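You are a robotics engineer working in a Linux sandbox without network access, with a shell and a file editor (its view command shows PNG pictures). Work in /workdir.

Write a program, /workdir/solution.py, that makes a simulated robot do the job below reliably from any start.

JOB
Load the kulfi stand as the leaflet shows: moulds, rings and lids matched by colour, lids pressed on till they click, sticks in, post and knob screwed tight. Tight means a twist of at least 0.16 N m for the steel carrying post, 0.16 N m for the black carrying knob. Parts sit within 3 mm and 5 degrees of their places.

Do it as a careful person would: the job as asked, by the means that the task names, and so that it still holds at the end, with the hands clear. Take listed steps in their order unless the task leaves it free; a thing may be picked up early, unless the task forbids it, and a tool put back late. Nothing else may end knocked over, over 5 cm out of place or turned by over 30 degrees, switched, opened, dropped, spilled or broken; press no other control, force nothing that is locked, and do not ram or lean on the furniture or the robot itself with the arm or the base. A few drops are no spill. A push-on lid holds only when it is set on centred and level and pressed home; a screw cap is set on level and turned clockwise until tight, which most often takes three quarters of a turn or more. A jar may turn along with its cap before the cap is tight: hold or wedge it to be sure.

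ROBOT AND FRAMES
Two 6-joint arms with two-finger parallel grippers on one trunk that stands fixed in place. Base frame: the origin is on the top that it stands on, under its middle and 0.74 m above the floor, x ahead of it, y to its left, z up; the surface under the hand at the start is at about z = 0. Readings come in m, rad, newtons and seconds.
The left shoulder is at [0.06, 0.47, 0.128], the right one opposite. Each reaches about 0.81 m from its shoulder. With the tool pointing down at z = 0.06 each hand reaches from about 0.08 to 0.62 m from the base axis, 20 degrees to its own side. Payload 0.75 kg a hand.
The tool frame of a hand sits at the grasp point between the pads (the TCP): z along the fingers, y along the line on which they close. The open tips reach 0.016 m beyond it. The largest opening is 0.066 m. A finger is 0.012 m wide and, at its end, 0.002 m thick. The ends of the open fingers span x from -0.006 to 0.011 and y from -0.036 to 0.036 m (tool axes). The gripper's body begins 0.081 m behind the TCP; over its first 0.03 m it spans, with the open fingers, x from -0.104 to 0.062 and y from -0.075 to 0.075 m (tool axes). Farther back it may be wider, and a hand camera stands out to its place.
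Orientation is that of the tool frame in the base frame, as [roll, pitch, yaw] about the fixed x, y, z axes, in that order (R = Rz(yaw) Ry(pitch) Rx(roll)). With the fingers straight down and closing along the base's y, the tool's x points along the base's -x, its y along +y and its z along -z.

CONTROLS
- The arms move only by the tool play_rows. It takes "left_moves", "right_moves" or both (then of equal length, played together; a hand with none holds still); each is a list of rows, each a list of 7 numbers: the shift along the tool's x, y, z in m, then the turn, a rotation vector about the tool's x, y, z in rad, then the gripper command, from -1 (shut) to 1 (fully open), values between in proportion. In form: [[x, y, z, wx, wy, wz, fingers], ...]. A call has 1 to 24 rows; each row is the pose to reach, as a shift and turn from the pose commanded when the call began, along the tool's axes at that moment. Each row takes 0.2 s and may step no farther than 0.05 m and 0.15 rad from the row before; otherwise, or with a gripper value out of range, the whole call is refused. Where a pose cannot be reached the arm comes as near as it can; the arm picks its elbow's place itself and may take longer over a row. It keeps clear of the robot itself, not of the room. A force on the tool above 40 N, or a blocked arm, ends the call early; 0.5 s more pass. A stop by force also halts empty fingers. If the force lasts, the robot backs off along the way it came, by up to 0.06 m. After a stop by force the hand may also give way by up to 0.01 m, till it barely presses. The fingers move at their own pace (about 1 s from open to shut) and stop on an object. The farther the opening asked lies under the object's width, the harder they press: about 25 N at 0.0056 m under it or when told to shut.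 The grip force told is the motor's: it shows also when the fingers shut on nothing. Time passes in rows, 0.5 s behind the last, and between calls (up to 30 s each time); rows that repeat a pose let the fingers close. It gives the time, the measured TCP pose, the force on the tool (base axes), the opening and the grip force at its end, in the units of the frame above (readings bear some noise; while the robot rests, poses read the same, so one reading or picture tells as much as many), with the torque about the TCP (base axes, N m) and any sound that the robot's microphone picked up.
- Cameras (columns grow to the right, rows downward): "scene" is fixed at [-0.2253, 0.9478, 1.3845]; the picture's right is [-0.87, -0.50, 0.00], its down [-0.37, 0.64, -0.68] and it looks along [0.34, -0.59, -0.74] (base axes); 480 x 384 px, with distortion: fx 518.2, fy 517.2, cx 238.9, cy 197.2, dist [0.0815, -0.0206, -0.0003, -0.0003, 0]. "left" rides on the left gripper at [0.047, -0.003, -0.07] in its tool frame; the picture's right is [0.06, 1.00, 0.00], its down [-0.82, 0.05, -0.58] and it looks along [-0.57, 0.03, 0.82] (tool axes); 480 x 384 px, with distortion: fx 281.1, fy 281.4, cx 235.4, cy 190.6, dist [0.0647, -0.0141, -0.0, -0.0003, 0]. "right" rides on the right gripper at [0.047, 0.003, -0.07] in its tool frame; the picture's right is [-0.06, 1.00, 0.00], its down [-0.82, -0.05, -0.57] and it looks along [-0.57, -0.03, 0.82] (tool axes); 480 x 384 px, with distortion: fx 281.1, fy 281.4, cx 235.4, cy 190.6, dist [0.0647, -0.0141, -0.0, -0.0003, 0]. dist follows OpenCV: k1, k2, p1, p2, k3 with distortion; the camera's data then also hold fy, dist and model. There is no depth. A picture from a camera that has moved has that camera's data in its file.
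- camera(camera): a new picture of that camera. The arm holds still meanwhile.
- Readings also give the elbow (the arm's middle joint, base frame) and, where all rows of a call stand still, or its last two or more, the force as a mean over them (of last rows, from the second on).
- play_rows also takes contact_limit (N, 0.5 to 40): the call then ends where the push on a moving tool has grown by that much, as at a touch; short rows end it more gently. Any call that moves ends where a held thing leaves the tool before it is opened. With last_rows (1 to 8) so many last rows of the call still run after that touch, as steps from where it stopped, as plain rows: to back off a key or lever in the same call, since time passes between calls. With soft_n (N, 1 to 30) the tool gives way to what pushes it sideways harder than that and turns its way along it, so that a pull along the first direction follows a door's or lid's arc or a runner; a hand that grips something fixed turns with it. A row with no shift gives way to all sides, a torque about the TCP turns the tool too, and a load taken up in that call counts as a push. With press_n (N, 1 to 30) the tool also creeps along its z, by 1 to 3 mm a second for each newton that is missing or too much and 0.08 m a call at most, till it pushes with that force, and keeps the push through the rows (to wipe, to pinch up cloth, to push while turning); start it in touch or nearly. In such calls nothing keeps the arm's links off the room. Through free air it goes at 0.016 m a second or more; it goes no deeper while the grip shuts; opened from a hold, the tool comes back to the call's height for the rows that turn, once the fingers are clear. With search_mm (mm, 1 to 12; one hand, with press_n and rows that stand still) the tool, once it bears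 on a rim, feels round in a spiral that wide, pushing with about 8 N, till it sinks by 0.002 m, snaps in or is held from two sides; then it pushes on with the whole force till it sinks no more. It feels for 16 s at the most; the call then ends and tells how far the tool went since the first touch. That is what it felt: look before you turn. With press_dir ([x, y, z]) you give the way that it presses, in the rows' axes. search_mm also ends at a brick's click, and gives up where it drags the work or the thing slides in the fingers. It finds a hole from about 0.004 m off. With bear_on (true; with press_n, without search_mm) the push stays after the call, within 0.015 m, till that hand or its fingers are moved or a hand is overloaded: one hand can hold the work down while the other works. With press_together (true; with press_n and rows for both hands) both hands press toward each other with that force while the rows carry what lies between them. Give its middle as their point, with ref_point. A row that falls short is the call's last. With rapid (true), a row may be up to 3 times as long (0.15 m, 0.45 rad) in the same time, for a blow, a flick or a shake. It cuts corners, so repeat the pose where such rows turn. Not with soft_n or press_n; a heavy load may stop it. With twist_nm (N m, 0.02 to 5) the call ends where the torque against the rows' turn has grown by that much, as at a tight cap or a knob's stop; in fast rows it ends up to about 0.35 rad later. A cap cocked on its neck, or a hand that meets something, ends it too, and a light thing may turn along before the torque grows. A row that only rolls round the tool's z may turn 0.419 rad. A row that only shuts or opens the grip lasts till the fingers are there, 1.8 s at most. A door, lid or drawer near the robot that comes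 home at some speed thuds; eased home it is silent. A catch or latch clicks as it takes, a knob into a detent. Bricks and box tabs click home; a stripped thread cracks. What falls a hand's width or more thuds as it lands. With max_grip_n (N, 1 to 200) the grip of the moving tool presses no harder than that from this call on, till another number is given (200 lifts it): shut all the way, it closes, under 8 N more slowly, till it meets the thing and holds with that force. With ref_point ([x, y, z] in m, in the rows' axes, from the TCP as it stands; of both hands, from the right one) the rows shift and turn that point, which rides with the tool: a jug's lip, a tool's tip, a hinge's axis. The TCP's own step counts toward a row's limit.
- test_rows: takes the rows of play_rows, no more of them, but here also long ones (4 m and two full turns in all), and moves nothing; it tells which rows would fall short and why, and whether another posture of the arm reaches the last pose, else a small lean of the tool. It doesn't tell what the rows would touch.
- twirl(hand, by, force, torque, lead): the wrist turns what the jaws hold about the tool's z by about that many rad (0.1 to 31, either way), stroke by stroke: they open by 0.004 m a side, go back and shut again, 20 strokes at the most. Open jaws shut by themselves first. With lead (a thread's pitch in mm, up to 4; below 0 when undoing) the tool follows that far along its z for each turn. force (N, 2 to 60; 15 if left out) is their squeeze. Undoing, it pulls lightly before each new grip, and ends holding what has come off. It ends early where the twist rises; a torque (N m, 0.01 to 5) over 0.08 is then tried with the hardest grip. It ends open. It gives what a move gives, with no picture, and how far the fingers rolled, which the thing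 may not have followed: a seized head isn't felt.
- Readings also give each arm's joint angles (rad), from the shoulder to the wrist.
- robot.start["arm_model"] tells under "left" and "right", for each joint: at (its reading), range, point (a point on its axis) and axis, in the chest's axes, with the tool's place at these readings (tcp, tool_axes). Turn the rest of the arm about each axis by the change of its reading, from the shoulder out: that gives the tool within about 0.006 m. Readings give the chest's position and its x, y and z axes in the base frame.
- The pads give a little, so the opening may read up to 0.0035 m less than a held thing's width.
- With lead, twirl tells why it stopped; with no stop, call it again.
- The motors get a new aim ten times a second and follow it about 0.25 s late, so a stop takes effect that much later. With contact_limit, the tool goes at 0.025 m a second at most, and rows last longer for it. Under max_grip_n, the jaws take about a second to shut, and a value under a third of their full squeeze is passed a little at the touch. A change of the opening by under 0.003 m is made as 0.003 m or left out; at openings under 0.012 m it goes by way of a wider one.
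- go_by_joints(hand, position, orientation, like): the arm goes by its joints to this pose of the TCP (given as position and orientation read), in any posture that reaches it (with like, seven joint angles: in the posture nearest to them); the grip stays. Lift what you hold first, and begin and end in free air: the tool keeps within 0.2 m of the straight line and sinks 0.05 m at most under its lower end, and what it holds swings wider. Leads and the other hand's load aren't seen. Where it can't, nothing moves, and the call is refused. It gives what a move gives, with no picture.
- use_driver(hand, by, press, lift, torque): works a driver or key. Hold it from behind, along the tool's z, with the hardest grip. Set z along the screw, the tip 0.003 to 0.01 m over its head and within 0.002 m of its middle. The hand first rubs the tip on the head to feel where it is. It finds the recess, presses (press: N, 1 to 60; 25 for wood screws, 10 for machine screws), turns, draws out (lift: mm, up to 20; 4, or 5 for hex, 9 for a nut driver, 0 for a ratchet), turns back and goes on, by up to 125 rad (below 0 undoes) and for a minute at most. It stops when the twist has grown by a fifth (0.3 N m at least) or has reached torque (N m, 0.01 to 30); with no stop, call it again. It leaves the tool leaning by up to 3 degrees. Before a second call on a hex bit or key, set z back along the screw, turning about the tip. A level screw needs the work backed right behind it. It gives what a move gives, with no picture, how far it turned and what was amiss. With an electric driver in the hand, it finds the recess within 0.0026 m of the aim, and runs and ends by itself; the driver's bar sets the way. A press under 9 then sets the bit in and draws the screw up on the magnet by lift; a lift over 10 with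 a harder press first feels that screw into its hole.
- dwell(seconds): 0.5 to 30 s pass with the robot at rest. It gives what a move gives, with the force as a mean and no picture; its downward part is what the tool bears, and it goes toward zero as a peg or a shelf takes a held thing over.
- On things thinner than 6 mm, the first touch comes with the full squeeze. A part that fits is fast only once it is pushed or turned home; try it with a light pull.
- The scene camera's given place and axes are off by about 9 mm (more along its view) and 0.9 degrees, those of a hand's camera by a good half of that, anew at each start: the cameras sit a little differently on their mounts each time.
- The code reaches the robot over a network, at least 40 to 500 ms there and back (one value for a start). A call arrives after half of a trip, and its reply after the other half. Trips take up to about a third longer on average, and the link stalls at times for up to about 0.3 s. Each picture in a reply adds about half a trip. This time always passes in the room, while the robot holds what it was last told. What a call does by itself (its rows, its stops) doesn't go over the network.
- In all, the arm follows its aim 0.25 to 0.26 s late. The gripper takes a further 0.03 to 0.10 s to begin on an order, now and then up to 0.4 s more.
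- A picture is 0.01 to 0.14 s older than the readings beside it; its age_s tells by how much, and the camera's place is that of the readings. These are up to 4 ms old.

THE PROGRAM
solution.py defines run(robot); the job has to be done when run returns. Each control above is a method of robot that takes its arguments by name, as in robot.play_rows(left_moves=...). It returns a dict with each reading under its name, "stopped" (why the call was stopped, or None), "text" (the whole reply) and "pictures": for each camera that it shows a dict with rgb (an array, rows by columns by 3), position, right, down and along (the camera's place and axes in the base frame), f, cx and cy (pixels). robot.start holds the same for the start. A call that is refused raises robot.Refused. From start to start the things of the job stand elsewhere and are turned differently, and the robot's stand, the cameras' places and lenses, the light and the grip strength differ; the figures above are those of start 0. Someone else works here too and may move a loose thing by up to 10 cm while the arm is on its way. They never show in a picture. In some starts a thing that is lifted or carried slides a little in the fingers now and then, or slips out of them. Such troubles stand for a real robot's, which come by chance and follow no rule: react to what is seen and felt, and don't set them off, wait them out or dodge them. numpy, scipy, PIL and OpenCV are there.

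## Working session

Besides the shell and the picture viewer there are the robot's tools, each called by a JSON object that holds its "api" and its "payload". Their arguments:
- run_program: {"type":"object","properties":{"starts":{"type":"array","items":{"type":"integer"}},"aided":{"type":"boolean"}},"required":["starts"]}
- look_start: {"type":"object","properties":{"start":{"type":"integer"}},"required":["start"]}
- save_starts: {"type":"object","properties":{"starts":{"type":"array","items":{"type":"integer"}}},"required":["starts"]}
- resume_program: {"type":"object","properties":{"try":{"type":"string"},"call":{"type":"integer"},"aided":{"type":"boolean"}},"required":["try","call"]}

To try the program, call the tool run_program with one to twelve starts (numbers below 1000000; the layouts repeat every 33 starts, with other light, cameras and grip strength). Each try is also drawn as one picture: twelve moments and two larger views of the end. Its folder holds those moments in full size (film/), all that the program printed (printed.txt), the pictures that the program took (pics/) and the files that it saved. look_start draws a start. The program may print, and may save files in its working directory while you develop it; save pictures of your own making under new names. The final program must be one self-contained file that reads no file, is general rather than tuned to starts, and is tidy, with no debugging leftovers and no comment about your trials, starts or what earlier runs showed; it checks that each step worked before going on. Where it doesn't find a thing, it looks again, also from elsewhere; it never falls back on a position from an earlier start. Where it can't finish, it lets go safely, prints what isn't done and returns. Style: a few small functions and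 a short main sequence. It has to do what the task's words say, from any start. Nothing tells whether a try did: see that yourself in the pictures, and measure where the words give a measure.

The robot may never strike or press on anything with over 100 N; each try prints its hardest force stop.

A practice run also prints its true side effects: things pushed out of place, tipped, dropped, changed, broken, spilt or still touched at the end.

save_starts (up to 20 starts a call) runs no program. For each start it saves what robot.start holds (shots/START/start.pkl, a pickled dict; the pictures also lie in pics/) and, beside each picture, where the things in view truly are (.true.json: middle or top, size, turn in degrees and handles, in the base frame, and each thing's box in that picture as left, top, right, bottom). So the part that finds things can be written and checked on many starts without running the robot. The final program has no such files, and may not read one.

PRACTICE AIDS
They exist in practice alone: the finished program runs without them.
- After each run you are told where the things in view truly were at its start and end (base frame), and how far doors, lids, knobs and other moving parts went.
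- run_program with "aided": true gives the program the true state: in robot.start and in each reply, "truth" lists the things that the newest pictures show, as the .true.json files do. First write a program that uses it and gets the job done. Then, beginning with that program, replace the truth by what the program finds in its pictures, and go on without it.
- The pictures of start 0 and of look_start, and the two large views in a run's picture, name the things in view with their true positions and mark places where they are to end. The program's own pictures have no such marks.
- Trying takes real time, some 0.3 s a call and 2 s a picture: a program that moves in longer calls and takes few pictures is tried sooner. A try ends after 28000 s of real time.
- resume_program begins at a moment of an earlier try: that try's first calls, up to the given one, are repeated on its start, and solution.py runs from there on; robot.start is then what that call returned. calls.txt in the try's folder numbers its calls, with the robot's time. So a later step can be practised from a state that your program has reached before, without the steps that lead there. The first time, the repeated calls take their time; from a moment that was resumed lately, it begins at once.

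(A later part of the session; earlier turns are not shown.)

{"api": "run_program", "payload": {"starts": [396,399,401,404,407,410,413,416,419,422,425,428], "aided": true}}

```text
start 396: the program ran to its end; ended at 399 s after 193 calls; force stops 0; side effects: none; picture: runs/042_start396/film.png
truly, at the start (base frame, m): kulfi stand middle [0.343, -0.012, 0.034], turned -90.0 degrees; red kulfi mould middle [0.413, 0.149, 0.054], turned -88.0 degrees; kulfi stick middle [0.489, -0.252, 0.051], turned -113.0 degrees; yellow kulfi mould middle [0.333, 0.28, 0.048], turned 24.0 degrees; kulfi stick middle [0.468, -0.302, 0.051], turned -113.0 degrees; green kulfi mould middle [0.488, 0.153, 0.054], turned -88.0 degrees; kulfi stick middle [0.446, -0.353, 0.051], turned -113.0 degrees; blue kulfi mould middle [0.167, 0.2, 0.048], turned -6.0 degrees; kulfi stick middle [0.545, -0.275, 0.051], turned -113.0 degrees; orange kulfi mould middle [0.41, 0.229, 0.054], turned -88.0 degrees; kulfi stick middle [0.523, -0.326, 0.051], turned -113.0 degrees; purple kulfi mould middle [0.485, 0.232, 0.054], turned -88.0 degrees; kulfi stick middle [0.501, -0.376, 0.051], turned -113.0 degrees; red mould lid middle [0.349, -0.324, 0.007], turned -21.0 degrees; yellow mould lid middle [0.221, -0.396, 0.007], turned -75.0 degrees; green mould lid middle [0.109, -0.129, 0.007], turned -42.0 degrees
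truly, at the end (base frame, m): kulfi stand middle [0.343, -0.012, 0.034], turned -90.0 degrees; red kulfi mould middle [0.413, 0.149, 0.054], turned -88.0 degrees; yellow kulfi mould middle [0.402, -0.047, 0.056], turned -120.0 degrees; green kulfi mould middle [0.488, 0.153, 0.054], turned -88.0 degrees; blue kulfi mould middle [0.167, 0.2, 0.048], turned -6.0 degrees; kulfi stick middle [0.545, -0.275, 0.051], turned -113.0 degrees; orange kulfi mould middle [0.41, 0.229, 0.054], turned -88.0 degrees; purple kulfi mould middle [0.485, 0.232, 0.054], turned -88.0 degrees; red mould lid middle [0.349, -0.324, 0.007], turned -21.0 degrees; yellow mould lid middle [0.221, -0.396, 0.007], turned -75.0 degrees; blue mould lid middle [0.336, -0.412, 0.007], turned -13.0 degrees; orange mould lid middle [0.275, -0.186, 0.007], turned 149.0 degrees; purple mould lid middle [0.133, -0.235, 0.007], turned 17.0 degrees; steel carrying post middle [0.478, 0.37, 0.066], turned -87.0 degrees; black carrying knob middle [0.389, 0.376, 0.012], turned -50.0 degrees; wooden filling block middle [0.411, 0.189, 0.018], turned -88.0 degrees
CAPPED
193 calls; emulated

start 399: the program ran to its end; ended at 1979 s after 951 calls; force stops 0; side effects: none; picture: runs/042_start399/film.png
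truly, at the start (base frame, m): kulfi stand middle [0.361, 0.05, 0.034], turned -90.0 degrees; red kulfi mould middle [0.356, 0.192, 0.048], turned 151.0 degrees; kulfi stick middle [0.421, -0.137, 0.051], turned -68.0 degrees; yellow kulfi mould middle [0.141, 0.213, 0.048], turned -40.0 degrees; kulfi stick middle [0.442, -0.188, 0.051], turned -68.0 degrees; green kulfi mould middle [0.445, 0.245, 0.054], turned -90.0 degrees; kulfi stick middle [0.462, -0.239, 0.051], turned -68.0 degrees; blue kulfi mould middle [0.278, 0.191, 0.048], turned 69.0 degrees; kulfi stick middle [0.477, -0.115, 0.051], turned -68.0 degrees; orange kulfi mould middle [0.254, 0.413, 0.048], turned -150.0 degrees; kulfi stick middle [0.497, -0.166, 0.051], turned -68.0 degrees; purple kulfi mould middle [0.445, 0.325, 0.054], turned -90.0 degrees; kulfi stick middle [0.518, -0.217, 0.051], turned -68.0 degrees; red mould lid middle [0.346, -0.216, 0.007], turned -85.0 degrees; yellow mould lid middle [0.202, -0.29, 0.007], turned 64.0 degrees; green mould lid middle [0.269, -0.098, 0.007], turned 24.0 degrees
truly, at the end (base frame, m): kulfi stand middle [0.361, 0.05, 0.034], turned -90.0 degrees; red kulfi mould middle [0.356, 0.192, 0.048], turned 151.0 degrees; kulfi stick middle [0.421, -0.137, 0.051], turned -68.0 degrees; yellow kulfi mould middle [0.18, 0.252, 0.018], turned -109.0 degrees; kulfi stick middle [0.442, -0.188, 0.051], turned -68.0 degrees; green kulfi mould middle [0.445, 0.245, 0.054], turned -90.0 degrees; kulfi stick middle [0.462, -0.239, 0.051], turned -68.0 degrees; blue kulfi mould middle [0.278, 0.191, 0.048], turned 69.0 degrees; kulfi stick middle [0.477, -0.115, 0.051], turned -68.0 degrees; orange kulfi mould middle [0.254, 0.413, 0.048], turned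 -150.0 degrees; kulfi stick middle [0.497, -0.166, 0.051], turned -68.0 degrees; purple kulfi mould middle [0.445, 0.325, 0.054], turned -90.0 degrees; red mould lid middle [0.346, -0.216, 0.007], turned -85.0 degrees; yellow mould lid middle [0.202, -0.29, 0.007], turned 64.0 degrees; green mould lid middle [0.269, -0.098, 0.007], turned 24.0 degrees; blue mould lid middle [0.23, -0.368, 0.007], turned -4.0 degrees
Giving up (yellow mould: it is nowhere to be seen within reach).
Not in place: red mould, yellow mould, green mould, blue mould, orange mould, purple mould, red lid, yellow lid, green lid, blue lid, orange lid, purple lid, red mould's stick, yellow mould's stick, green mould's stick, blue mould's stick, orange mould's stick, purple mould's stick, post, knob
Not tight: post, knob
951 calls; emulated; it is nowhere to be seen within reach; it is nowhere to be seen within reach; it is nowhere to be seen within reach; it is nowhere to be seen within reach; it is nowhere to be seen within reach; it is nowhere to be seen within reach

start 401: the program ran to its end; ended at 2321 s after 931 calls; force stops 0; side effects: none; picture: runs/042_start401/film.png
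truly, at the start (base frame, m): kulfi stand middle [0.318, 0.027, 0.034], turned -91.0 degrees; red kulfi mould middle [0.382, 0.204, 0.054], turned -93.0 degrees; kulfi stick middle [0.451, -0.119, 0.051], turned -89.0 degrees; yellow kulfi mould middle [0.137, 0.21, 0.048], turned 45.0 degrees; kulfi stick middle [0.452, -0.174, 0.051], turned -89.0 degrees; green kulfi mould middle [0.457, 0.201, 0.054], turned -93.0 degrees; kulfi stick middle [0.454, -0.229, 0.051], turned -89.0 degrees; blue kulfi mould middle [0.215, 0.251, 0.048], turned -144.0 degrees; kulfi stick middle [0.511, -0.117, 0.051], turned -89.0 degrees; orange kulfi mould middle [0.386, 0.284, 0.054], turned -93.0 degrees; kulfi stick middle [0.512, -0.172, 0.051], turned -89.0 degrees; purple kulfi mould middle [0.461, 0.281, 0.054], turned -93.0 degrees; kulfi stick middle [0.514, -0.227, 0.051], turned -89.0 degrees; red mould lid middle [0.327, -0.203, 0.007], turned -117.0 degrees; yellow mould lid middle [0.116, -0.291, 0.007], turned 166.0 degrees; green mould lid middle [0.152, -0.087, 0.007], turned 163.0 degrees
truly, at the end (base frame, m): kulfi stand middle [0.318, 0.027, 0.034], turned -91.0 degrees; red kulfi mould middle [0.382, 0.204, 0.054], turned -93.0 degrees; kulfi stick middle [0.451, -0.119, 0.051], turned -89.0 degrees; yellow kulfi mould middle [0.098, 0.241, 0.018], turned 40.0 degrees; kulfi stick middle [0.452, -0.174, 0.051], turned -89.0 degrees; green kulfi mould middle [0.457, 0.201, 0.054], turned -93.0 degrees; kulfi stick middle [0.454, -0.229, 0.051], turned -89.0 degrees; blue kulfi mould middle [0.215, 0.251, 0.048], turned -144.0 degrees; kulfi stick middle [0.511, -0.117, 0.051], turned -89.0 degrees; orange kulfi mould middle [0.386, 0.284, 0.054],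 turned -93.0 degrees; kulfi stick middle [0.512, -0.172, 0.051], turned -89.0 degrees; purple kulfi mould middle [0.461, 0.281, 0.054], turned -93.0 degrees; kulfi stick middle [0.514, -0.227, 0.051], turned -89.0 degrees; red mould lid middle [0.327, -0.203, 0.007], turned -117.0 degrees; yellow mould lid middle [0.116, -0.291, 0.007], turned 166.0 degrees; green mould lid middle [0.152, -0.087, 0.007], turned 163.0 degrees
Giving up (yellow mould: it is nowhere to be seen within reach).
Not in place: red mould, yellow mould, green mould, blue mould, orange mould, purple mould, red lid, yellow lid, green lid, blue lid, orange lid, purple lid, red mould's stick, yellow mould's stick, green mould's stick, blue mould's stick, orange mould's stick, purple mould's stick, post, knob
Not tight: post, knob
931 calls; emulated; it is nowhere to be seen within reach; it is nowhere to be seen within reach; it is nowhere to be seen within reach; it is nowhere to be seen within reach; it is nowhere to be seen within reach; it is nowhere to be seen within reach

start 404: the program ran to its end; ended at 2028 s after 989 calls; force stops 0; side effects: none; picture: runs/042_start404/film.png
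truly, at the start (base frame, m): kulfi stand middle [0.352, 0.05, 0.034], turned -169.0 degrees; red kulfi mould middle [0.452, 0.253, 0.054], turned -84.0 degrees; kulfi stick middle [0.454, -0.139, 0.051], turned -102.0 degrees; yellow kulfi mould middle [0.28, 0.333, 0.048], turned -139.0 degrees; kulfi stick middle [0.443, -0.193, 0.051], turned -102.0 degrees; green kulfi mould middle [0.527, 0.261, 0.054], turned -84.0 degrees; kulfi stick middle [0.433, -0.247, 0.051], turned -102.0 degrees; blue kulfi mould middle [0.177, 0.082, 0.048], turned -166.0 degrees; kulfi stick middle [0.513, -0.151, 0.051], turned -102.0 degrees; orange kulfi mould middle [0.445, 0.333, 0.054], turned -84.0 degrees; kulfi stick middle [0.502, -0.205, 0.051], turned -102.0 degrees; purple kulfi mould middle [0.519, 0.34, 0.054], turned -84.0 degrees; kulfi stick middle [0.491, -0.259, 0.051], turned -102.0 degrees; red mould lid middle [0.355, -0.236, 0.007], turned -68.0 degrees; yellow mould lid middle [0.264, -0.287, 0.007], turned 130.0 degrees; green mould lid middle [0.173, 0.01, 0.007], turned -79.0 degrees
truly, at the end (base frame, m): kulfi stand middle [0.352, 0.05, 0.034], turned -169.0 degrees; red kulfi mould middle [0.452, 0.253, 0.054], turned -84.0 degrees; kulfi stick middle [0.454, -0.139, 0.051], turned -102.0 degrees; yellow kulfi mould middle [0.28, 0.333, 0.048], turned -139.0 degrees; kulfi stick middle [0.443, -0.193, 0.051], turned -102.0 degrees; green kulfi mould middle [0.539, 0.251, 0.063], turned -86.0 degrees; kulfi stick middle [0.433, -0.247, 0.051], turned -102.0 degrees; blue kulfi mould middle [0.177, 0.082, 0.048], turned -166.0 degrees; kulfi stick middle [0.513, -0.151, 0.051], turned -102.0 degrees; orange kulfi mould middle [0.445, 0.333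, 0.054], turned -84.0 degrees; kulfi stick middle [0.502, -0.205, 0.051], turned -102.0 degrees; purple kulfi mould middle [0.519, 0.34, 0.054], turned -84.0 degrees; kulfi stick middle [0.491, -0.259, 0.051], turned -102.0 degrees; red mould lid middle [0.355, -0.236, 0.007], turned -68.0 degrees; yellow mould lid middle [0.264, -0.287, 0.007], turned 130.0 degrees; green mould lid middle [0.173, 0.01, 0.007], turned -79.0 degrees
Giving up (green mould: it is nowhere to be seen within reach).
Not in place: red mould, yellow mould, green mould, blue mould, orange mould, purple mould, red lid, yellow lid, green lid, blue lid, orange lid, purple lid, red mould's stick, yellow mould's stick, green mould's stick, blue mould's stick, orange mould's stick, purple mould's stick, post, knob
Not tight: post, knob
989 calls; emulated; it is nowhere to be seen within reach; it is nowhere to be seen within reach; it is nowhere to be seen within reach; it is nowhere to be seen within reach; it is nowhere to be seen within reach; it is nowhere to be seen within reach

start 407: the program ran to its end; ended at 402 s after 204 calls; force stops 0; side effects: none; picture: runs/042_start407/film.png
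truly, at the start (base frame, m): kulfi stand middle [0.295, -0.011, 0.034], turned -82.0 degrees; red kulfi mould middle [0.272, 0.137, 0.048], turned 175.0 degrees; yellow kulfi mould middle [0.189, 0.301, 0.048], turned 8.0 degrees; kulfi stick middle [0.442, -0.22, 0.051], turned -90.0 degrees; green kulfi mould middle [0.395, 0.195, 0.054], turned -90.0 degrees; kulfi stick middle [0.442, -0.275, 0.051], turned -90.0 degrees; blue kulfi mould middle [0.082, 0.059, 0.048], turned -69.0 degrees; kulfi stick middle [0.501, -0.164, 0.051], turned -90.0 degrees; orange kulfi mould middle [0.32, 0.275, 0.054], turned -90.0 degrees; kulfi stick middle [0.502, -0.219, 0.051], turned -90.0 degrees; purple kulfi mould middle [0.395, 0.275, 0.054], turned -90.0 degrees; kulfi stick middle [0.502, -0.274, 0.051], turned -90.0 degrees; red mould lid middle [0.365, -0.289, 0.007], turned -6.0 degrees; yellow mould lid middle [0.304, -0.472, 0.007], turned 17.0 degrees; green mould lid middle [0.125, -0.15, 0.007], turned 96.0 degrees; blue mould lid middle [0.261, -0.322, 0.007], turned 90.0 degrees
truly, at the end (base frame, m): kulfi stand middle [0.295, -0.011, 0.034], turned -82.0 degrees; red kulfi mould middle [0.305, -0.079, 0.056], turned -132.0 degrees; kulfi stick middle [0.441, -0.165, 0.051], turned -90.0 degrees; yellow kulfi mould middle [0.189, 0.301, 0.048], turned 8.0 degrees; kulfi stick middle [0.442, -0.22, 0.051], turned -90.0 degrees; green kulfi mould middle [0.395, 0.195, 0.054], turned -90.0 degrees; kulfi stick middle [0.442, -0.275, 0.051], turned -90.0 degrees; blue kulfi mould middle [0.043, 0.092, 0.018], turned 93.0 degrees; kulfi stick middle [0.501, -0.164, 0.051], turned -90.0 degrees; orange kulfi mould middle [0.32, 0.275, 0.054], turned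 -90.0 degrees; kulfi stick middle [0.502, -0.219, 0.051], turned -90.0 degrees; purple kulfi mould middle [0.395, 0.275, 0.054], turned -90.0 degrees; kulfi stick middle [0.502, -0.274, 0.051], turned -90.0 degrees; red mould lid middle [0.365, -0.289, 0.007], turned -6.0 degrees; yellow mould lid middle [0.304, -0.472, 0.007], turned 17.0 degrees; green mould lid middle [0.125, -0.15, 0.007], turned 96.0 degrees
CAPPED
204 calls; it has left the fingers; emulated

start 410: the program ran to its end; ended at 375 s after 188 calls; force stops 0; side effects: none; picture: runs/042_start410/film.png
truly, at the start (base frame, m): kulfi stand middle [0.271, 0.077, 0.034], turned 99.0 degrees; red kulfi mould middle [0.27, 0.245, 0.054], turned -90.0 degrees; kulfi stick middle [0.332, -0.16, 0.051], turned -87.0 degrees; yellow kulfi mould middle [0.143, 0.309, 0.048], turned -157.0 degrees; kulfi stick middle [0.335, -0.215, 0.051], turned -87.0 degrees; green kulfi mould middle [0.345, 0.245, 0.054], turned -90.0 degrees; kulfi stick middle [0.338, -0.27, 0.051], turned -87.0 degrees; blue kulfi mould middle [0.048, 0.163, 0.048], turned 75.0 degrees; kulfi stick middle [0.392, -0.157, 0.051], turned -87.0 degrees; orange kulfi mould middle [0.066, 0.301, 0.048], turned 85.0 degrees; kulfi stick middle [0.395, -0.212, 0.051], turned -87.0 degrees; purple kulfi mould middle [0.345, 0.325, 0.054], turned -90.0 degrees; kulfi stick middle [0.398, -0.267, 0.051], turned -87.0 degrees; red mould lid middle [0.261, -0.224, 0.007], turned -73.0 degrees; yellow mould lid middle [0.144, -0.352, 0.007], turned -66.0 degrees; green mould lid middle [0.074, -0.093, 0.007], turned 173.0 degrees
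truly, at the end (base frame, m): kulfi stand middle [0.271, 0.077, 0.034], turned 99.0 degrees; red kulfi mould middle [0.27, 0.245, 0.054], turned -90.0 degrees; kulfi stick middle [0.332, -0.16, 0.051], turned -87.0 degrees; yellow kulfi mould middle [0.143, 0.309, 0.048], turned -157.0 degrees; kulfi stick middle [0.335, -0.215, 0.051], turned -87.0 degrees; green kulfi mould middle [0.345, 0.245, 0.054], turned -90.0 degrees; kulfi stick middle [0.338, -0.27, 0.051], turned -87.0 degrees; blue kulfi mould middle [0.282, 0.01, 0.056], turned -42.0 degrees; kulfi stick middle [0.392, -0.157, 0.051], turned -87.0 degrees; orange kulfi mould middle [0.066, 0.301, 0.048], turned 85.0 degrees; kulfi stick middle [0.395, -0.212, 0.051], turned -87.0 degrees; purple kulfi mould middle [0.345, 0.325, 0.054], turned -90.0 degrees; kulfi stick middle [0.398, -0.267, 0.051], turned -87.0 degrees; red mould lid middle [0.261, -0.224, 0.007], turned -73.0 degrees; yellow mould lid middle [0.144, -0.352, 0.007], turned -66.0 degrees; green mould lid middle [0.074, -0.093, 0.007], turned 173.0 degrees
CAPPED
188 calls; emulated

start 413: the program ran to its end; ended at 357 s after 195 calls; force stops 0; side effects: none; picture: runs/042_start413/film.png
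truly, at the start (base frame, m): kulfi stand middle [0.403, 0.035, 0.034], turned -89.0 degrees; red kulfi mould middle [0.398, 0.167, 0.048], turned 97.0 degrees; kulfi stick middle [0.48, -0.115, 0.051], turned -91.0 degrees; kulfi stick middle [0.48, -0.17, 0.051], turned -91.0 degrees; green kulfi mould middle [0.464, 0.23, 0.054], turned -84.0 degrees; kulfi stick middle [0.479, -0.225, 0.051], turned -91.0 degrees; blue kulfi mould middle [0.315, 0.215, 0.054], turned -84.0 degrees; kulfi stick middle [0.54, -0.115, 0.051], turned -91.0 degrees; orange kulfi mould middle [0.382, 0.302, 0.054], turned -84.0 degrees; kulfi stick middle [0.54, -0.17, 0.051], turned -91.0 degrees; purple kulfi mould middle [0.456, 0.31, 0.054], turned -84.0 degrees; kulfi stick middle [0.539, -0.225, 0.051], turned -91.0 degrees; red mould lid middle [0.357, -0.24, 0.007], turned -81.0 degrees; yellow mould lid middle [0.282, -0.388, 0.007], turned -151.0 degrees; green mould lid middle [0.179, -0.067, 0.007], turned -113.0 degrees; blue mould lid middle [0.399, -0.353, 0.007], turned -22.0 degrees
truly, at the end (base frame, m): kulfi stand middle [0.403, 0.035, 0.034], turned -89.0 degrees; red kulfi mould middle [0.398, 0.167, 0.048], turned 97.0 degrees; kulfi stick middle [0.48, -0.115, 0.051], turned -91.0 degrees; yellow kulfi mould middle [0.464, 0.001, 0.056], turned -147.0 degrees; kulfi stick middle [0.48, -0.17, 0.051], turned -91.0 degrees; green kulfi mould middle [0.464, 0.23, 0.054], turned -84.0 degrees; kulfi stick middle [0.479, -0.225, 0.051], turned -91.0 degrees; kulfi stick middle [0.54, -0.115, 0.051], turned -91.0 degrees; orange kulfi mould middle [0.382, 0.302, 0.054], turned -84.0 degrees; kulfi stick middle [0.54, -0.17, 0.051], turned -91.0 degrees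; purple kulfi mould middle [0.456, 0.31, 0.054], turned -84.0 degrees; kulfi stick middle [0.539, -0.225, 0.051], turned -91.0 degrees; red mould lid middle [0.357, -0.24, 0.007], turned -81.0 degrees; yellow mould lid middle [0.282, -0.388, 0.007], turned -151.0 degrees; green mould lid middle [0.179, -0.067, 0.007], turned -113.0 degrees; blue mould lid middle [0.399, -0.353, 0.007], turned -22.0 degrees
CAPPED
195 calls; emulated

start 416: the program ran to its end; ended at 2033 s after 990 calls; force stops 0; side effects: none; picture: runs/042_start416/film.png
truly, at the start (base frame, m): kulfi stand middle [0.284, 0.03, 0.034], turned -92.0 degrees; red kulfi mould middle [0.293, 0.176, 0.048], turned -124.0 degrees; kulfi stick middle [0.39, -0.151, 0.051], turned -95.0 degrees; yellow kulfi mould middle [0.019, 0.292, 0.048], turned 81.0 degrees; kulfi stick middle [0.385, -0.206, 0.051], turned -95.0 degrees; green kulfi mould middle [0.379, 0.2, 0.054], turned -111.0 degrees; kulfi stick middle [0.38, -0.261, 0.051], turned -95.0 degrees; blue kulfi mould middle [0.07, 0.15, 0.048], turned 170.0 degrees; kulfi stick middle [0.449, -0.156, 0.051], turned -95.0 degrees; orange kulfi mould middle [0.337, 0.302, 0.054], turned -111.0 degrees; kulfi stick middle [0.445, -0.211, 0.051], turned -95.0 degrees; purple kulfi mould middle [0.407, 0.275, 0.054], turned -111.0 degrees; kulfi stick middle [0.44, -0.266, 0.051], turned -95.0 degrees; red mould lid middle [0.264, -0.229, 0.007], turned -101.0 degrees; yellow mould lid middle [0.044, -0.244, 0.007], turned -1.0 degrees; green mould lid middle [0.095, -0.126, 0.007], turned 39.0 degrees
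truly, at the end (base frame, m): kulfi stand middle [0.284, 0.03, 0.034], turned -92.0 degrees; red kulfi mould middle [0.293, 0.176, 0.048], turned -124.0 degrees; kulfi stick middle [0.39, -0.151, 0.051], turned -95.0 degrees; yellow kulfi mould middle [0.066, 0.285, 0.018], turned 127.0 degrees; kulfi stick middle [0.385, -0.206, 0.051], turned -95.0 degrees; green kulfi mould middle [0.379, 0.2, 0.054], turned -111.0 degrees; kulfi stick middle [0.38, -0.261, 0.051], turned -95.0 degrees; blue kulfi mould middle [0.07, 0.15, 0.048], turned 170.0 degrees; kulfi stick middle [0.449, -0.156, 0.051], turned -95.0 degrees; orange kulfi mould middle [0.337, 0.302, 0.054], turned -111.0 degrees; kulfi stick middle [0.445, -0.211, 0.051], turned -95.0 degrees; purple kulfi mould middle [0.407, 0.275, 0.054], turned -111.0 degrees; kulfi stick middle [0.44, -0.266, 0.051], turned -95.0 degrees; red mould lid middle [0.264, -0.229, 0.007], turned -101.0 degrees; yellow mould lid middle [0.044, -0.244, 0.007], turned -1.0 degrees; green mould lid middle [0.095, -0.126, 0.007], turned 39.0 degrees
Giving up (yellow mould: it is nowhere to be seen within reach).
Not in place: red mould, yellow mould, green mould, blue mould, orange mould, purple mould, red lid, yellow lid, green lid, blue lid, orange lid, purple lid, red mould's stick, yellow mould's stick, green mould's stick, blue mould's stick, orange mould's stick, purple mould's stick, post, knob
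Not tight: post, knob
990 calls; emulated; it is nowhere to be seen within reach; it is nowhere to be seen within reach; it is nowhere to be seen within reach; it is nowhere to be seen within reach; it is nowhere to be seen within reach; it is nowhere to be seen within reach

start 419: the program ran to its end; ended at 827 s after 425 calls; force stops 0; side effects: none; picture: runs/042_start419/film.png
truly, at the start (base frame, m): kulfi stand middle [0.34, 0.048, 0.034], turned -74.0 degrees; red kulfi mould middle [0.415, 0.241, 0.054], turned -89.0 degrees; kulfi stick middle [0.47, -0.132, 0.051], turned -85.0 degrees; yellow kulfi mould middle [0.274, 0.399, 0.048], turned -58.0 degrees; kulfi stick middle [0.474, -0.187, 0.051], turned -85.0 degrees; green kulfi mould middle [0.49, 0.242, 0.054], turned -89.0 degrees; kulfi stick middle [0.479, -0.241, 0.051], turned -85.0 degrees; blue kulfi mould middle [0.153, 0.182, 0.048], turned 174.0 degrees; orange kulfi mould middle [0.415, 0.321, 0.054], turned -89.0 degrees; kulfi stick middle [0.534, -0.182, 0.051], turned -85.0 degrees; purple kulfi mould middle [0.49, 0.322, 0.054], turned -89.0 degrees; kulfi stick middle [0.539, -0.237, 0.051], turned -85.0 degrees; red mould lid middle [0.358, -0.228, 0.007], turned -103.0 degrees; yellow mould lid middle [0.327, -0.336, 0.007], turned -102.0 degrees; green mould lid middle [0.147, -0.037, 0.007], turned -111.0 degrees; blue mould lid middle [0.348, -0.409, 0.007], turned -84.0 degrees
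truly, at the end (base frame, m): kulfi stand middle [0.34, 0.048, 0.034], turned -74.0 degrees; red kulfi mould middle [0.411, 0.237, 0.055], turned -78.0 degrees; kulfi stick middle [0.47, -0.132, 0.051], turned -85.0 degrees; yellow kulfi mould middle [0.274, 0.399, 0.048], turned -58.0 degrees; kulfi stick middle [0.474, -0.187, 0.051], turned -85.0 degrees; green kulfi mould middle [0.49, 0.242, 0.054], turned -89.0 degrees; kulfi stick middle [0.479, -0.241, 0.051], turned -85.0 degrees; blue kulfi mould middle [0.153, 0.182, 0.048], turned 174.0 degrees; kulfi stick middle [0.53, -0.127, 0.051], turned -85.0 degrees; orange kulfi mould middle [0.415, 0.321, 0.054], turned -89.0 degrees; kulfi stick middle [0.534, -0.182, 0.051], turned -85.0 degrees; purple kulfi mould middle [0.49, 0.322, 0.054], turned -89.0 degrees; kulfi stick middle [0.539, -0.237, 0.051], turned -85.0 degrees; red mould lid middle [0.358, -0.228, 0.007], turned -103.0 degrees; yellow mould lid middle [0.327, -0.336, 0.007], turned -102.0 degrees; green mould lid middle [0.147, -0.037, 0.007], turned -111.0 degrees
Giving up (red mould: it has been moved).
Not in place: red mould, yellow mould, green mould, blue mould, orange mould, purple mould, red lid, yellow lid, green lid, blue lid, orange lid, purple lid, red mould's stick, yellow mould's stick, green mould's stick, blue mould's stick, orange mould's stick, purple mould's stick, post, knob
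Not tight: post, knob
425 calls; emulated; it has been moved; it has been moved; it has been moved; it has been moved; it has been moved; it has been moved

start 422: the program ran to its end; ended at 230 s after 124 calls; force stops 0; side effects: none; picture: runs/042_start422/film.png
truly, at the start (base frame, m): kulfi stand middle [0.33, 0.041, 0.034], turned 179.0 degrees; red kulfi mould middle [0.406, 0.235, 0.054], turned -70.0 degrees; kulfi stick middle [0.431, -0.167, 0.051], turned -80.0 degrees; kulfi stick middle [0.44, -0.221, 0.051], turned -80.0 degrees; green kulfi mould middle [0.476, 0.261, 0.054], turned -70.0 degrees; kulfi stick middle [0.45, -0.275, 0.051], turned -80.0 degrees; blue kulfi mould middle [0.167, 0.198, 0.048], turned -169.0 degrees; kulfi stick middle [0.49, -0.156, 0.051], turned -80.0 degrees; orange kulfi mould middle [0.378, 0.31, 0.054], turned -70.0 degrees; kulfi stick middle [0.499, -0.21, 0.051], turned -80.0 degrees; purple kulfi mould middle [0.448, 0.336, 0.054], turned -70.0 degrees; kulfi stick middle [0.509, -0.265, 0.051], turned -80.0 degrees; red mould lid middle [0.309, -0.204, 0.007], turned -71.0 degrees; yellow mould lid middle [0.159, -0.315, 0.007], turned 33.0 degrees; green mould lid middle [0.124, -0.067, 0.007], turned 90.0 degrees; blue mould lid middle [0.376, -0.369, 0.007], turned 133.0 degrees
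truly, at the end (base frame, m): kulfi stand middle [0.33, 0.041, 0.034], turned 179.0 degrees; red kulfi mould middle [0.406, 0.235, 0.054], turned -70.0 degrees; kulfi stick middle [0.431, -0.167, 0.051], turned -80.0 degrees; kulfi stick middle [0.44, -0.221, 0.051], turned -80.0 degrees; green kulfi mould middle [0.363, -0.018, 0.056], turned -116.0 degrees; kulfi stick middle [0.45, -0.275, 0.051], turned -80.0 degrees; blue kulfi mould middle [0.167, 0.198, 0.048], turned -169.0 degrees; kulfi stick middle [0.49, -0.156, 0.051], turned -80.0 degrees; orange kulfi mould middle [0.378, 0.31, 0.054], turned -70.0 degrees; kulfi stick middle [0.499, -0.21, 0.051], turned -80.0 degrees; purple kulfi mould middle [0.448, 0.336, 0.054], turned -70.0 degrees; kulfi stick middle [0.509, -0.265, 0.051], turned -80.0 degrees; red mould lid middle [0.309, -0.204, 0.007], turned -71.0 degrees; yellow mould lid middle [0.159, -0.315, 0.007], turned 33.0 degrees; green mould lid middle [0.124, -0.067, 0.007], turned 90.0 degrees; blue mould lid middle [0.376, -0.369, 0.007], turned 133.0 degrees
CAPPED
124 calls; emulated

start 425: the program ran to its end; ended at 2023 s after 931 calls; force stops 0; side effects: none; picture: runs/042_start425/film.png
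truly, at the start (base frame, m): kulfi stand middle [0.285, 0.01, 0.034], turned 115.0 degrees; red kulfi mould middle [0.332, 0.193, 0.054], turned -89.0 degrees; kulfi stick middle [0.367, -0.191, 0.051], turned -76.0 degrees; yellow kulfi mould middle [0.048, 0.217, 0.048], turned 27.0 degrees; kulfi stick middle [0.381, -0.244, 0.051], turned -76.0 degrees; green kulfi mould middle [0.407, 0.194, 0.054], turned -89.0 degrees; kulfi stick middle [0.395, -0.297, 0.051], turned -76.0 degrees; blue kulfi mould middle [0.076, 0.061, 0.048], turned 16.0 degrees; kulfi stick middle [0.426, -0.176, 0.051], turned -76.0 degrees; orange kulfi mould middle [0.239, 0.325, 0.048], turned -19.0 degrees; kulfi stick middle [0.439, -0.229, 0.051], turned -76.0 degrees; purple kulfi mould middle [0.406, 0.274, 0.054], turned -89.0 degrees; kulfi stick middle [0.453, -0.283, 0.051], turned -76.0 degrees; red mould lid middle [0.29, -0.235, 0.007], turned 176.0 degrees; yellow mould lid middle [0.08, -0.33, 0.007], turned 77.0 degrees; green mould lid middle [0.117, -0.189, 0.007], turned -39.0 degrees
truly, at the end (base frame, m): kulfi stand middle [0.285, 0.01, 0.034], turned 115.0 degrees; kulfi stick middle [0.367, -0.191, 0.051], turned -76.0 degrees; yellow kulfi mould middle [0.048, 0.217, 0.048], turned 27.0 degrees; kulfi stick middle [0.381, -0.244, 0.051], turned -76.0 degrees; kulfi stick middle [0.395, -0.297, 0.051], turned -76.0 degrees; blue kulfi mould middle [0.066, 0.137, 0.018], turned -102.0 degrees; kulfi stick middle [0.426, -0.176, 0.051], turned -76.0 degrees; orange kulfi mould middle [0.239, 0.325, 0.048], turned -19.0 degrees; kulfi stick middle [0.439, -0.229, 0.051], turned -76.0 degrees; purple kulfi mould middle [0.406, 0.274, 0.054], turned -89.0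 degrees; kulfi stick middle [0.453, -0.283, 0.051], turned -76.0 degrees; red mould lid middle [0.29, -0.235, 0.007], turned 176.0 degrees; yellow mould lid middle [0.08, -0.33, 0.007], turned 77.0 degrees; green mould lid middle [0.117, -0.189, 0.007], turned -39.0 degrees; blue mould lid middle [0.265, -0.395, 0.007], turned 45.0 degrees; orange mould lid middle [0.299, -0.164, 0.007], turned -89.0 degrees
Giving up (blue mould: it is nowhere to be seen within reach).
Not in place: red mould, yellow mould, green mould, blue mould, orange mould, purple mould, red lid, yellow lid, green lid, blue lid, orange lid, purple lid, red mould's stick, yellow mould's stick, green mould's stick, blue mould's stick, orange mould's stick, purple mould's stick, post, knob
Not tight: post, knob
931 calls; emulated; it is nowhere to be seen within reach; it is nowhere to be seen within reach; it is nowhere to be seen within reach; it is nowhere to be seen within reach; it is nowhere to be seen within reach; it is nowhere to be seen within reach

start 428: the program ran to its end; ended at 2002 s after 1003 calls; force stops 0; side effects: none; picture: runs/042_start428/film.png
truly, at the start (base frame, m): kulfi stand middle [0.306, -0.088, 0.034], turned -67.0 degrees; red kulfi mould middle [0.334, 0.107, 0.054], turned -89.0 degrees; kulfi stick middle [0.408, -0.297, 0.051], turned -85.0 degrees; yellow kulfi mould middle [0.087, 0.178, 0.048], turned 167.0 degrees; kulfi stick middle [0.412, -0.352, 0.051], turned -85.0 degrees; green kulfi mould middle [0.409, 0.108, 0.054], turned -89.0 degrees; kulfi stick middle [0.416, -0.407, 0.051], turned -85.0 degrees; blue kulfi mould middle [0.102, 0.006, 0.048], turned -142.0 degrees; kulfi stick middle [0.467, -0.293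, 0.051], turned -85.0 degrees; orange kulfi mould middle [0.318, 0.24, 0.048], turned -78.0 degrees; kulfi stick middle [0.472, -0.347, 0.051], turned -85.0 degrees; purple kulfi mould middle [0.407, 0.188, 0.054], turned -89.0 degrees; kulfi stick middle [0.476, -0.402, 0.051], turned -85.0 degrees; red mould lid middle [0.241, -0.363, 0.007], turned -98.0 degrees; yellow mould lid middle [0.213, -0.492, 0.007], turned 12.0 degrees; green mould lid middle [0.104, -0.191, 0.007], turned -92.0 degrees
truly, at the end (base frame, m): kulfi stand middle [0.306, -0.088, 0.034], turned -67.0 degrees; red kulfi mould middle [0.325, 0.096, 0.062], turned -80.0 degrees; kulfi stick middle [0.408, -0.297, 0.051], turned -85.0 degrees; yellow kulfi mould middle [0.087, 0.178, 0.048], turned 167.0 degrees; kulfi stick middle [0.412, -0.352, 0.051], turned -85.0 degrees; green kulfi mould middle [0.409, 0.108, 0.054], turned -89.0 degrees; kulfi stick middle [0.416, -0.407, 0.051], turned -85.0 degrees; blue kulfi mould middle [0.102, 0.006, 0.048], turned -142.0 degrees; kulfi stick middle [0.467, -0.293, 0.051], turned -85.0 degrees; orange kulfi mould middle [0.318, 0.24, 0.048], turned -78.0 degrees; kulfi stick middle [0.472, -0.347, 0.051], turned -85.0 degrees; purple kulfi mould middle [0.407, 0.188, 0.054], turned -89.0 degrees; kulfi stick middle [0.476, -0.402, 0.051], turned -85.0 degrees; red mould lid middle [0.241, -0.363, 0.007], turned -98.0 degrees; yellow mould lid middle [0.213, -0.492, 0.007], turned 12.0 degrees; green mould lid middle [0.104, -0.191, 0.007], turned -92.0 degrees
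Giving up (red mould: it is nowhere to be seen within reach).
Not in place: red mould, yellow mould, green mould, blue mould, orange mould, purple mould, red lid, yellow lid, green lid, blue lid, orange lid, purple lid, red mould's stick, yellow mould's stick, green mould's stick, blue mould's stick, orange mould's stick, purple mould's stick, post, knob
Not tight: post, knob
1003 calls; emulated; it is nowhere to be seen within reach; it is nowhere to be seen within reach; it is nowhere to be seen within reach; it is nowhere to be seen within reach; it is nowhere to be seen within reach; it is nowhere to be seen within reach
```

```bash
cd /workdir; for s in 396 399 401 404 407 410 413 416 419 422 425 428; do echo "--- $s"; grep -A45 "EMULATED" runs/042_start$s/notes.txt | grep -v "survey scores\|survey \[\|CHECKPOINT" | cut -c1-190 | head -14; done
```

```text
--- 396
  99 EMULATED TOPPLE 2.7554
 100 TROUBLE emulated
 100 ===== yellow mould clock 195.0 real 274 cpu 24
 100 plan yellow mould 0.3 left lean 0.4 turn -0.0 None
 102 measure yellow mould 7 0.04 [ 1.1 -6.   0.6  0.   0.   0. ] [0.3315 0.2779 0.0002]
 148 fallen? yellow mould True [0.2782 0.2855 0.0172] [-0.9777  0.1811  0.1062] [(0.59, 265), (0.58, 257), (0.3, 133)]
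 148 plan yellow mould 3.0054 left lean -0.8 turn 0.45 [0.1   0.102]
 150 measure yellow mould 111 0.66 [ -1.2  -0.1   0.   -6.7 -19.3  -0. ] [0.3247 0.2775 0.0119]
 152 measure yellow mould 235 0.71 [ 0.9  0.3  0.3 -6.9 45.6 -0. ] [0.3247 0.2776 0.0145]
 155 settle take [ 0.3  0.  -0.6]
 156 grip 0.041 33.0
 157 SET DOWN
 160 in hand yellow mould 10 75 0.85 [ 0.3  0.3 -1.3  2.5 16.1 -0. ] w 0.041
 162 settle set_down [-0.1 -0.2 -1.2]
--- 399
  99 EMULATED TOPPLE 0.2186
 100 TROUBLE emulated
 100 ===== yellow mould clock 170.9 real 246 cpu 22
 100 plan yellow mould 0.075 left lean 0.25 turn -0.0 None
 102 measure yellow mould 0 0.0 [0. 0. 0. 0. 0. 0.] [ 0.1441  0.2095 -0.001 ]
 148 fallen? yellow mould False [0.172  0.255  0.0505] [0. 0. 1.] [(0.37, 167), (0.36, 163), (0.35, 166)]
 148 plan yellow mould 0.075 left lean 0.25 turn -0.0 None
 150 measure yellow mould 22 0.13 [-6.4 -4.1  0.1 -0.  -0.  -0. ] [0.1656 0.2509 0.0031]
 150 plan yellow mould 0.075 left lean 0.25 turn -0.0 None
 152 measure yellow mould 14 0.08 [ 3.1 -4.7 -1.   0.   0.   0. ] [0.1751 0.2503 0.002 ]
 198 fallen? yellow mould True [0.1841 0.2494 0.017 ] [0.9827 0.1523 0.105 ] [(0.63, 263), (0.62, 261), (0.45, 172)]
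 198 plan yellow mould inf
--- 401
  99 EMULATED TOPPLE 2.4053
 100 TROUBLE emulated
 100 ===== yellow mould clock 209.6 real 269 cpu 24
 100 plan yellow mould 0.0 left lean 0.2 turn -0.0 None
 102 measure yellow mould 7 0.04 [ 0.5 -4.2  0.   0.  -0.   0. ] [0.1382 0.2065 0.    ]
 148 fallen? yellow mould True [0.0994 0.2438 0.0178] [-0.6718  0.7325  0.1099] [(0.65, 293), (0.65, 292), (0.64, 292)]
 148 plan yellow mould inf
 148 plan yellow mould inf
 194 fallen? yellow mould True [0.1    0.2439 0.0178] [-0.6663  0.7409  0.0839] [(0.62, 322), (0.62, 318), (0.62, 317)]
 194 plan yellow mould inf
--- 404
  99 EMULATED TOPPLE 5.5133
 100 TROUBLE emulated
 100 ===== green mould clock 178.5 real 259 cpu 27
 100 plan green mould 0.255 left lean 0.25 turn 0.6 None
 102 measure green mould 57 0.33 [-0.4  1.2 -1.9  0.   0.   0. ] [0.527  0.2584 0.0039]
 148 fallen? green mould False [0.553  0.237  0.0505] [0. 0. 1.] []
 148 plan green mould 0.075 left lean 0.25 turn -0.0 None
 150 measure green mould 27 0.16 [-3.7  3.   8.5  0.   0.  -0. ] [0.5493 0.24   0.0115]
 150 plan green mould 0.075 left lean 0.25 turn -0.0 None
 152 measure green mould 37 0.22 [ 2.5  2.5 -1.4  0.  -0.  -0. ] [0.5555 0.2395 0.0016]
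 198 fallen? green mould False [0.553  0.237  0.0505] [0. 0. 1.] [(0.13, 69), (0.12, 64), (0.12, 60)]
 198 plan green mould 0.075 left lean 0.25 turn -0.0 None
 200 measure green mould 24 0.14 [-3.2  2.7  8.3 -0.   0.  -0. ] [0.5498 0.2397 0.0113]
--- 407
 159 EMULATED TOPPLE 2.7281
 160 TROUBLE emulated
 160 ===== red mould clock 318.7 real 591 cpu 70
 160 plan red mould 2.5846 right lean -1.1 turn -0.79 [ 0.1   -0.234]
 162 measure red mould 85 0.49 [  5.9   2.1  -5.3  32.6 108.7  -0. ] [0.2805 0.1316 0.0171]
 164 measure red mould 252 0.76 [  -6.5    1.7   -1.6  -40.8 -134.9    0. ] [0.2808 0.1332 0.0132]
 167 settle take [ 0.4 -1.2 -0.6]
 168 grip 0.0406 30.0
 169 SET DOWN
 172 in hand red mould 10 59 0.46 [-0.3 -0.4 -1.3  0.1  3.9 -0. ] w 0.0406
 174 settle set_down [ 0.2 -0.3  0.1]
 176 sink [ 0.8 -2.8  2.6] z 0.6 [-0.3  0.4  1.3]
 179 plan red mould 0.0 right lean 0.2 turn -0.0 None
 181 measure red mould 151 0.87 [-1.5  1.7 -0.4  0.  -0.  -0. ] [ 0.0992 -0.235  -0.0004]
--- 410
  99 EMULATED TOPPLE 0.0401
 100 TROUBLE emulated
 100 ===== blue mould clock 184.2 real 247 cpu 22
 100 plan blue mould 0.09 left lean 0.2 turn -0.3 None
 102 measure blue mould 5 0.03 [ 3.7 -3.7  0.4  0.  -0.  -0. ] [0.045  0.1565 0.0011]
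 148 fallen? blue mould True [0.0821 0.1578 0.0177] [ 0.9948 -0.0243  0.099 ] [(0.44, 195), (0.42, 191), (0.42, 186)]
 148 plan blue mould 2.0985 left lean -1.0 turn -1.51 [0.424 0.03 ]
 150 measure blue mould 88 0.46 [ -0.5  -1.5  -0.1  30.4 -17.4  -0. ] [0.035  0.1598 0.0121]
 152 measure blue mould 149 0.42 [-2.3  0.5  0.2  8.9  4.7 -0. ] [0.035  0.1611 0.0147]
 154 settle take [-0.2 -0.6  0.9]
 155 grip 0.0407 33.6
 156 SET DOWN
 160 in hand blue mould 10 63 0.48 [ -1.3   0.   -1.4   8.9 -11.2   0. ] w 0.0407
 162 settle set_down [ 0.4 -0.3  1.7]
--- 413
  99 EMULATED TOPPLE 5.907
 100 TROUBLE emulated
 100 ===== yellow mould clock 171.1 real 266 cpu 26
 100 plan yellow mould 1.525 left lean 0.05 turn -0.0 [0.136 0.018]
 102 measure yellow mould 3 0.02 [-6.6  0.6 -0.1  0.  -0.  -0. ] [ 0.1367  0.3442 -0.0018]
 148 fallen? yellow mould True [0.1589 0.2819 0.0172] [ 0.5642 -0.8194  0.1018] [(0.47, 249), (0.43, 229), (0.41, 221)]
 148 plan yellow mould 3.2132 left lean -1.1 turn -2.99 [0.1   0.066]
 150 measure yellow mould 70 0.49 [ -0.1   0.3   0.2 -37.8  36.6   0. ] [0.1299 0.3193 0.0152]
 153 measure yellow mould 164 0.5 [ -0.8  -0.6   0.   -3.5 -27.3  -0. ] [0.1293 0.3187 0.0139]
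 157 settle take [-0.4  0.2 -0.5]
 158 grip 0.0412 32.5
 159 SET DOWN
 163 in hand yellow mould 10 57 0.46 [  0.1   0.4  -1.6 -16.1  -6.5  -0. ] w 0.0412
 164 settle set_down [-0.4  0.2 -0.8]
--- 416
  99 EMULATED TOPPLE 0.249
 100 TROUBLE emulated
 100 ===== yellow mould clock 179.6 real 246 cpu 22
 100 plan yellow mould 0.075 left lean 0.15 turn -0.0 None
 102 measure yellow mould 1 0.01 [-1.6 11.6 -0.3 -0.  -0.  -0. ] [ 0.0197  0.3047 -0.0015]
 148 fallen? yellow mould False [ 0.052  -0.252   0.0505] [0. 0. 1.] [(0.33, 139), (0.28, 153), (0.28, 146)]
 148 plan yellow mould 0.0 right lean 0.2 turn -0.0 None
 151 measure yellow mould 3 0.03 [-3.6 10.3  0.1 -0.   0.   0. ] [ 0.0484 -0.2417  0.0031]
 151 plan yellow mould 0.0 right lean 0.2 turn -0.0 None
 153 measure yellow mould 1 0.01 [-3.3 -2.3 -0.   0.  -0.   0. ] [ 0.0487 -0.2543  0.003 ]
 198 fallen? yellow mould False [ 0.049  -0.249   0.0505] [0. 0. 1.] [(0.35, 188), (0.3, 158), (0.29, 166)]
 198 plan yellow mould 0.0 right lean 0.2 turn -0.0 None
 201 measure yellow mould 7 0.07 [-4.4  5.4  0.1  0.   0.  -0. ] [ 0.0446 -0.2436  0.0031]
--- 419
  99 EMULATED TOPPLE 3.6222
 100 TROUBLE emulated
 100 ===== red mould clock 175.9 real 253 cpu 24
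 100 plan red mould 0.0379 left lean 0.2 turn -0.0 None
 102 measure red mould 26 0.2 [-9.  -8.9  1.1  0.  -0.  -0. ] [0.4044 0.2353 0.0056]
 148 fallen? red mould False [0.403  0.234  0.0505] [0. 0. 1.] []
 148 plan red mould 0.0 left lean 0.2 turn -0.0 None
 150 measure red mould 37 0.29 [-2.3 -0.5  3.8  0.  -0.  -0. ] [0.4007 0.2335 0.0068]
 150 plan red mould 0.0 left lean 0.2 turn -0.0 None
 152 measure red mould 54 0.43 [-1.1 -2.5  0.4  0.  -0.  -0. ] [0.4019 0.2315 0.0034]
 154 measure red mould 20 0.12 [ 0.2  1.4  0.6 -0.  -0.   0. ] [0.4021 0.2329 0.004 ]
 154 TROUBLE it has been moved
 154 ===== red mould clock None real 444 cpu 50
 154 plan red mould 0.0 left lean 0.2 turn -0.0 None
--- 422
  99 EMULATED TOPPLE 1.0543
 100 TROUBLE emulated
 100 ===== green mould clock 192.0 real 262 cpu 23
 100 plan green mould 0.0766 left lean 0.2 turn -0.0 None
 102 measure green mould 114 0.9 [-0.7 -0.6 -0.5 -0.  -0.   0. ] [0.4852 0.259  0.0056]
 104 measure green mould 114 0.7 [ 0.3 -0.2  0.1  0.  -0.   0. ] [0.4855 0.2588 0.0058]
 109 settle take [-0.3 -1.4  1.3]
 110 grip 0.041 32.7
 113 in hand green mould 1 83 0.86 [ 0.1  0.2  0.4  9.8 -0.6  0. ] w 0.0409
 113 stand True 1 72 0.9 [ 0.1 -0.1  0.   0.  -0.  -0.5] [0.338  0.0401 0.    ] yaw 3.122
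 116 in hand green mould 10 69 0.83 [ 0.1  0.  -0.1  0.2 -1.5  0. ] w 0.0409
 116 stand True 1 130 0.95 [-0.1  0.2 -0.1 -0.  -0.   0.3] [ 0.3381  0.0399 -0.0001] yaw 3.122
 117 settle bring [-0.2  0.1  0. ] 13.2
 119 sink [ 0.4  1.3 -0.1] z 9.3 [-0.5  1.7  1.9]
--- 425
  99 EMULATED TOPPLE 3.7093
 100 TROUBLE emulated
 100 ===== blue mould clock 180.0 real 251 cpu 25
 100 plan blue mould 1.52 left lean 0.5 turn -0.9 None
 102 measure blue mould 0 0.0 [0. 0. 0. 0. 0. 0.] [ 0.0751  0.0611 -0.0002]
 148 fallen? blue mould True [0.0652 0.1366 0.0179] [-0.9817  0.1546  0.1112] [(0.6, 247), (0.6, 245), (0.54, 225)]
 148 plan blue mould inf
 148 plan blue mould inf
 194 fallen? blue mould True [0.0651 0.1366 0.0179] [-0.9824  0.15    0.1113] [(0.59, 343), (0.58, 351), (0.58, 341)]
 194 plan blue mould inf
--- 428
 102 EMULATED TOPPLE 4.0029
 103 TROUBLE emulated
 103 ===== red mould clock 177.8 real 249 cpu 27
 103 plan red mould 0.775 right lean 0.45 turn -0.0 None
 105 measure red mould 11 0.08 [-3.2 -4.1 -0.5  0.   0.  -0. ] [0.3309 0.1028 0.0063]
 150 fallen? red mould False [0.316  0.081  0.0505] [0. 0. 1.] []
 150 plan red mould 0.15 right lean 0.3 turn -0.0 None
 154 measure red mould 25 0.15 [-5.2  0.1  4.8  0.  -0.   0. ] [0.3108 0.0811 0.0078]
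 154 plan red mould 0.15 right lean 0.3 turn -0.0 None
 156 measure red mould 11 0.07 [-3.  -3.6  7.7  0.  -0.   0. ] [0.313  0.0774 0.0107]
 201 fallen? red mould False [0.313  0.081  0.0505] [0. 0. 1.] []
 201 plan red mould 0.15 right lean 0.3 turn -0.0 None
 204 measure red mould 22 0.13 [-2.4 -0.2  5.3  0.  -0.  -0. ] [0.3106 0.0808 0.0083]
```

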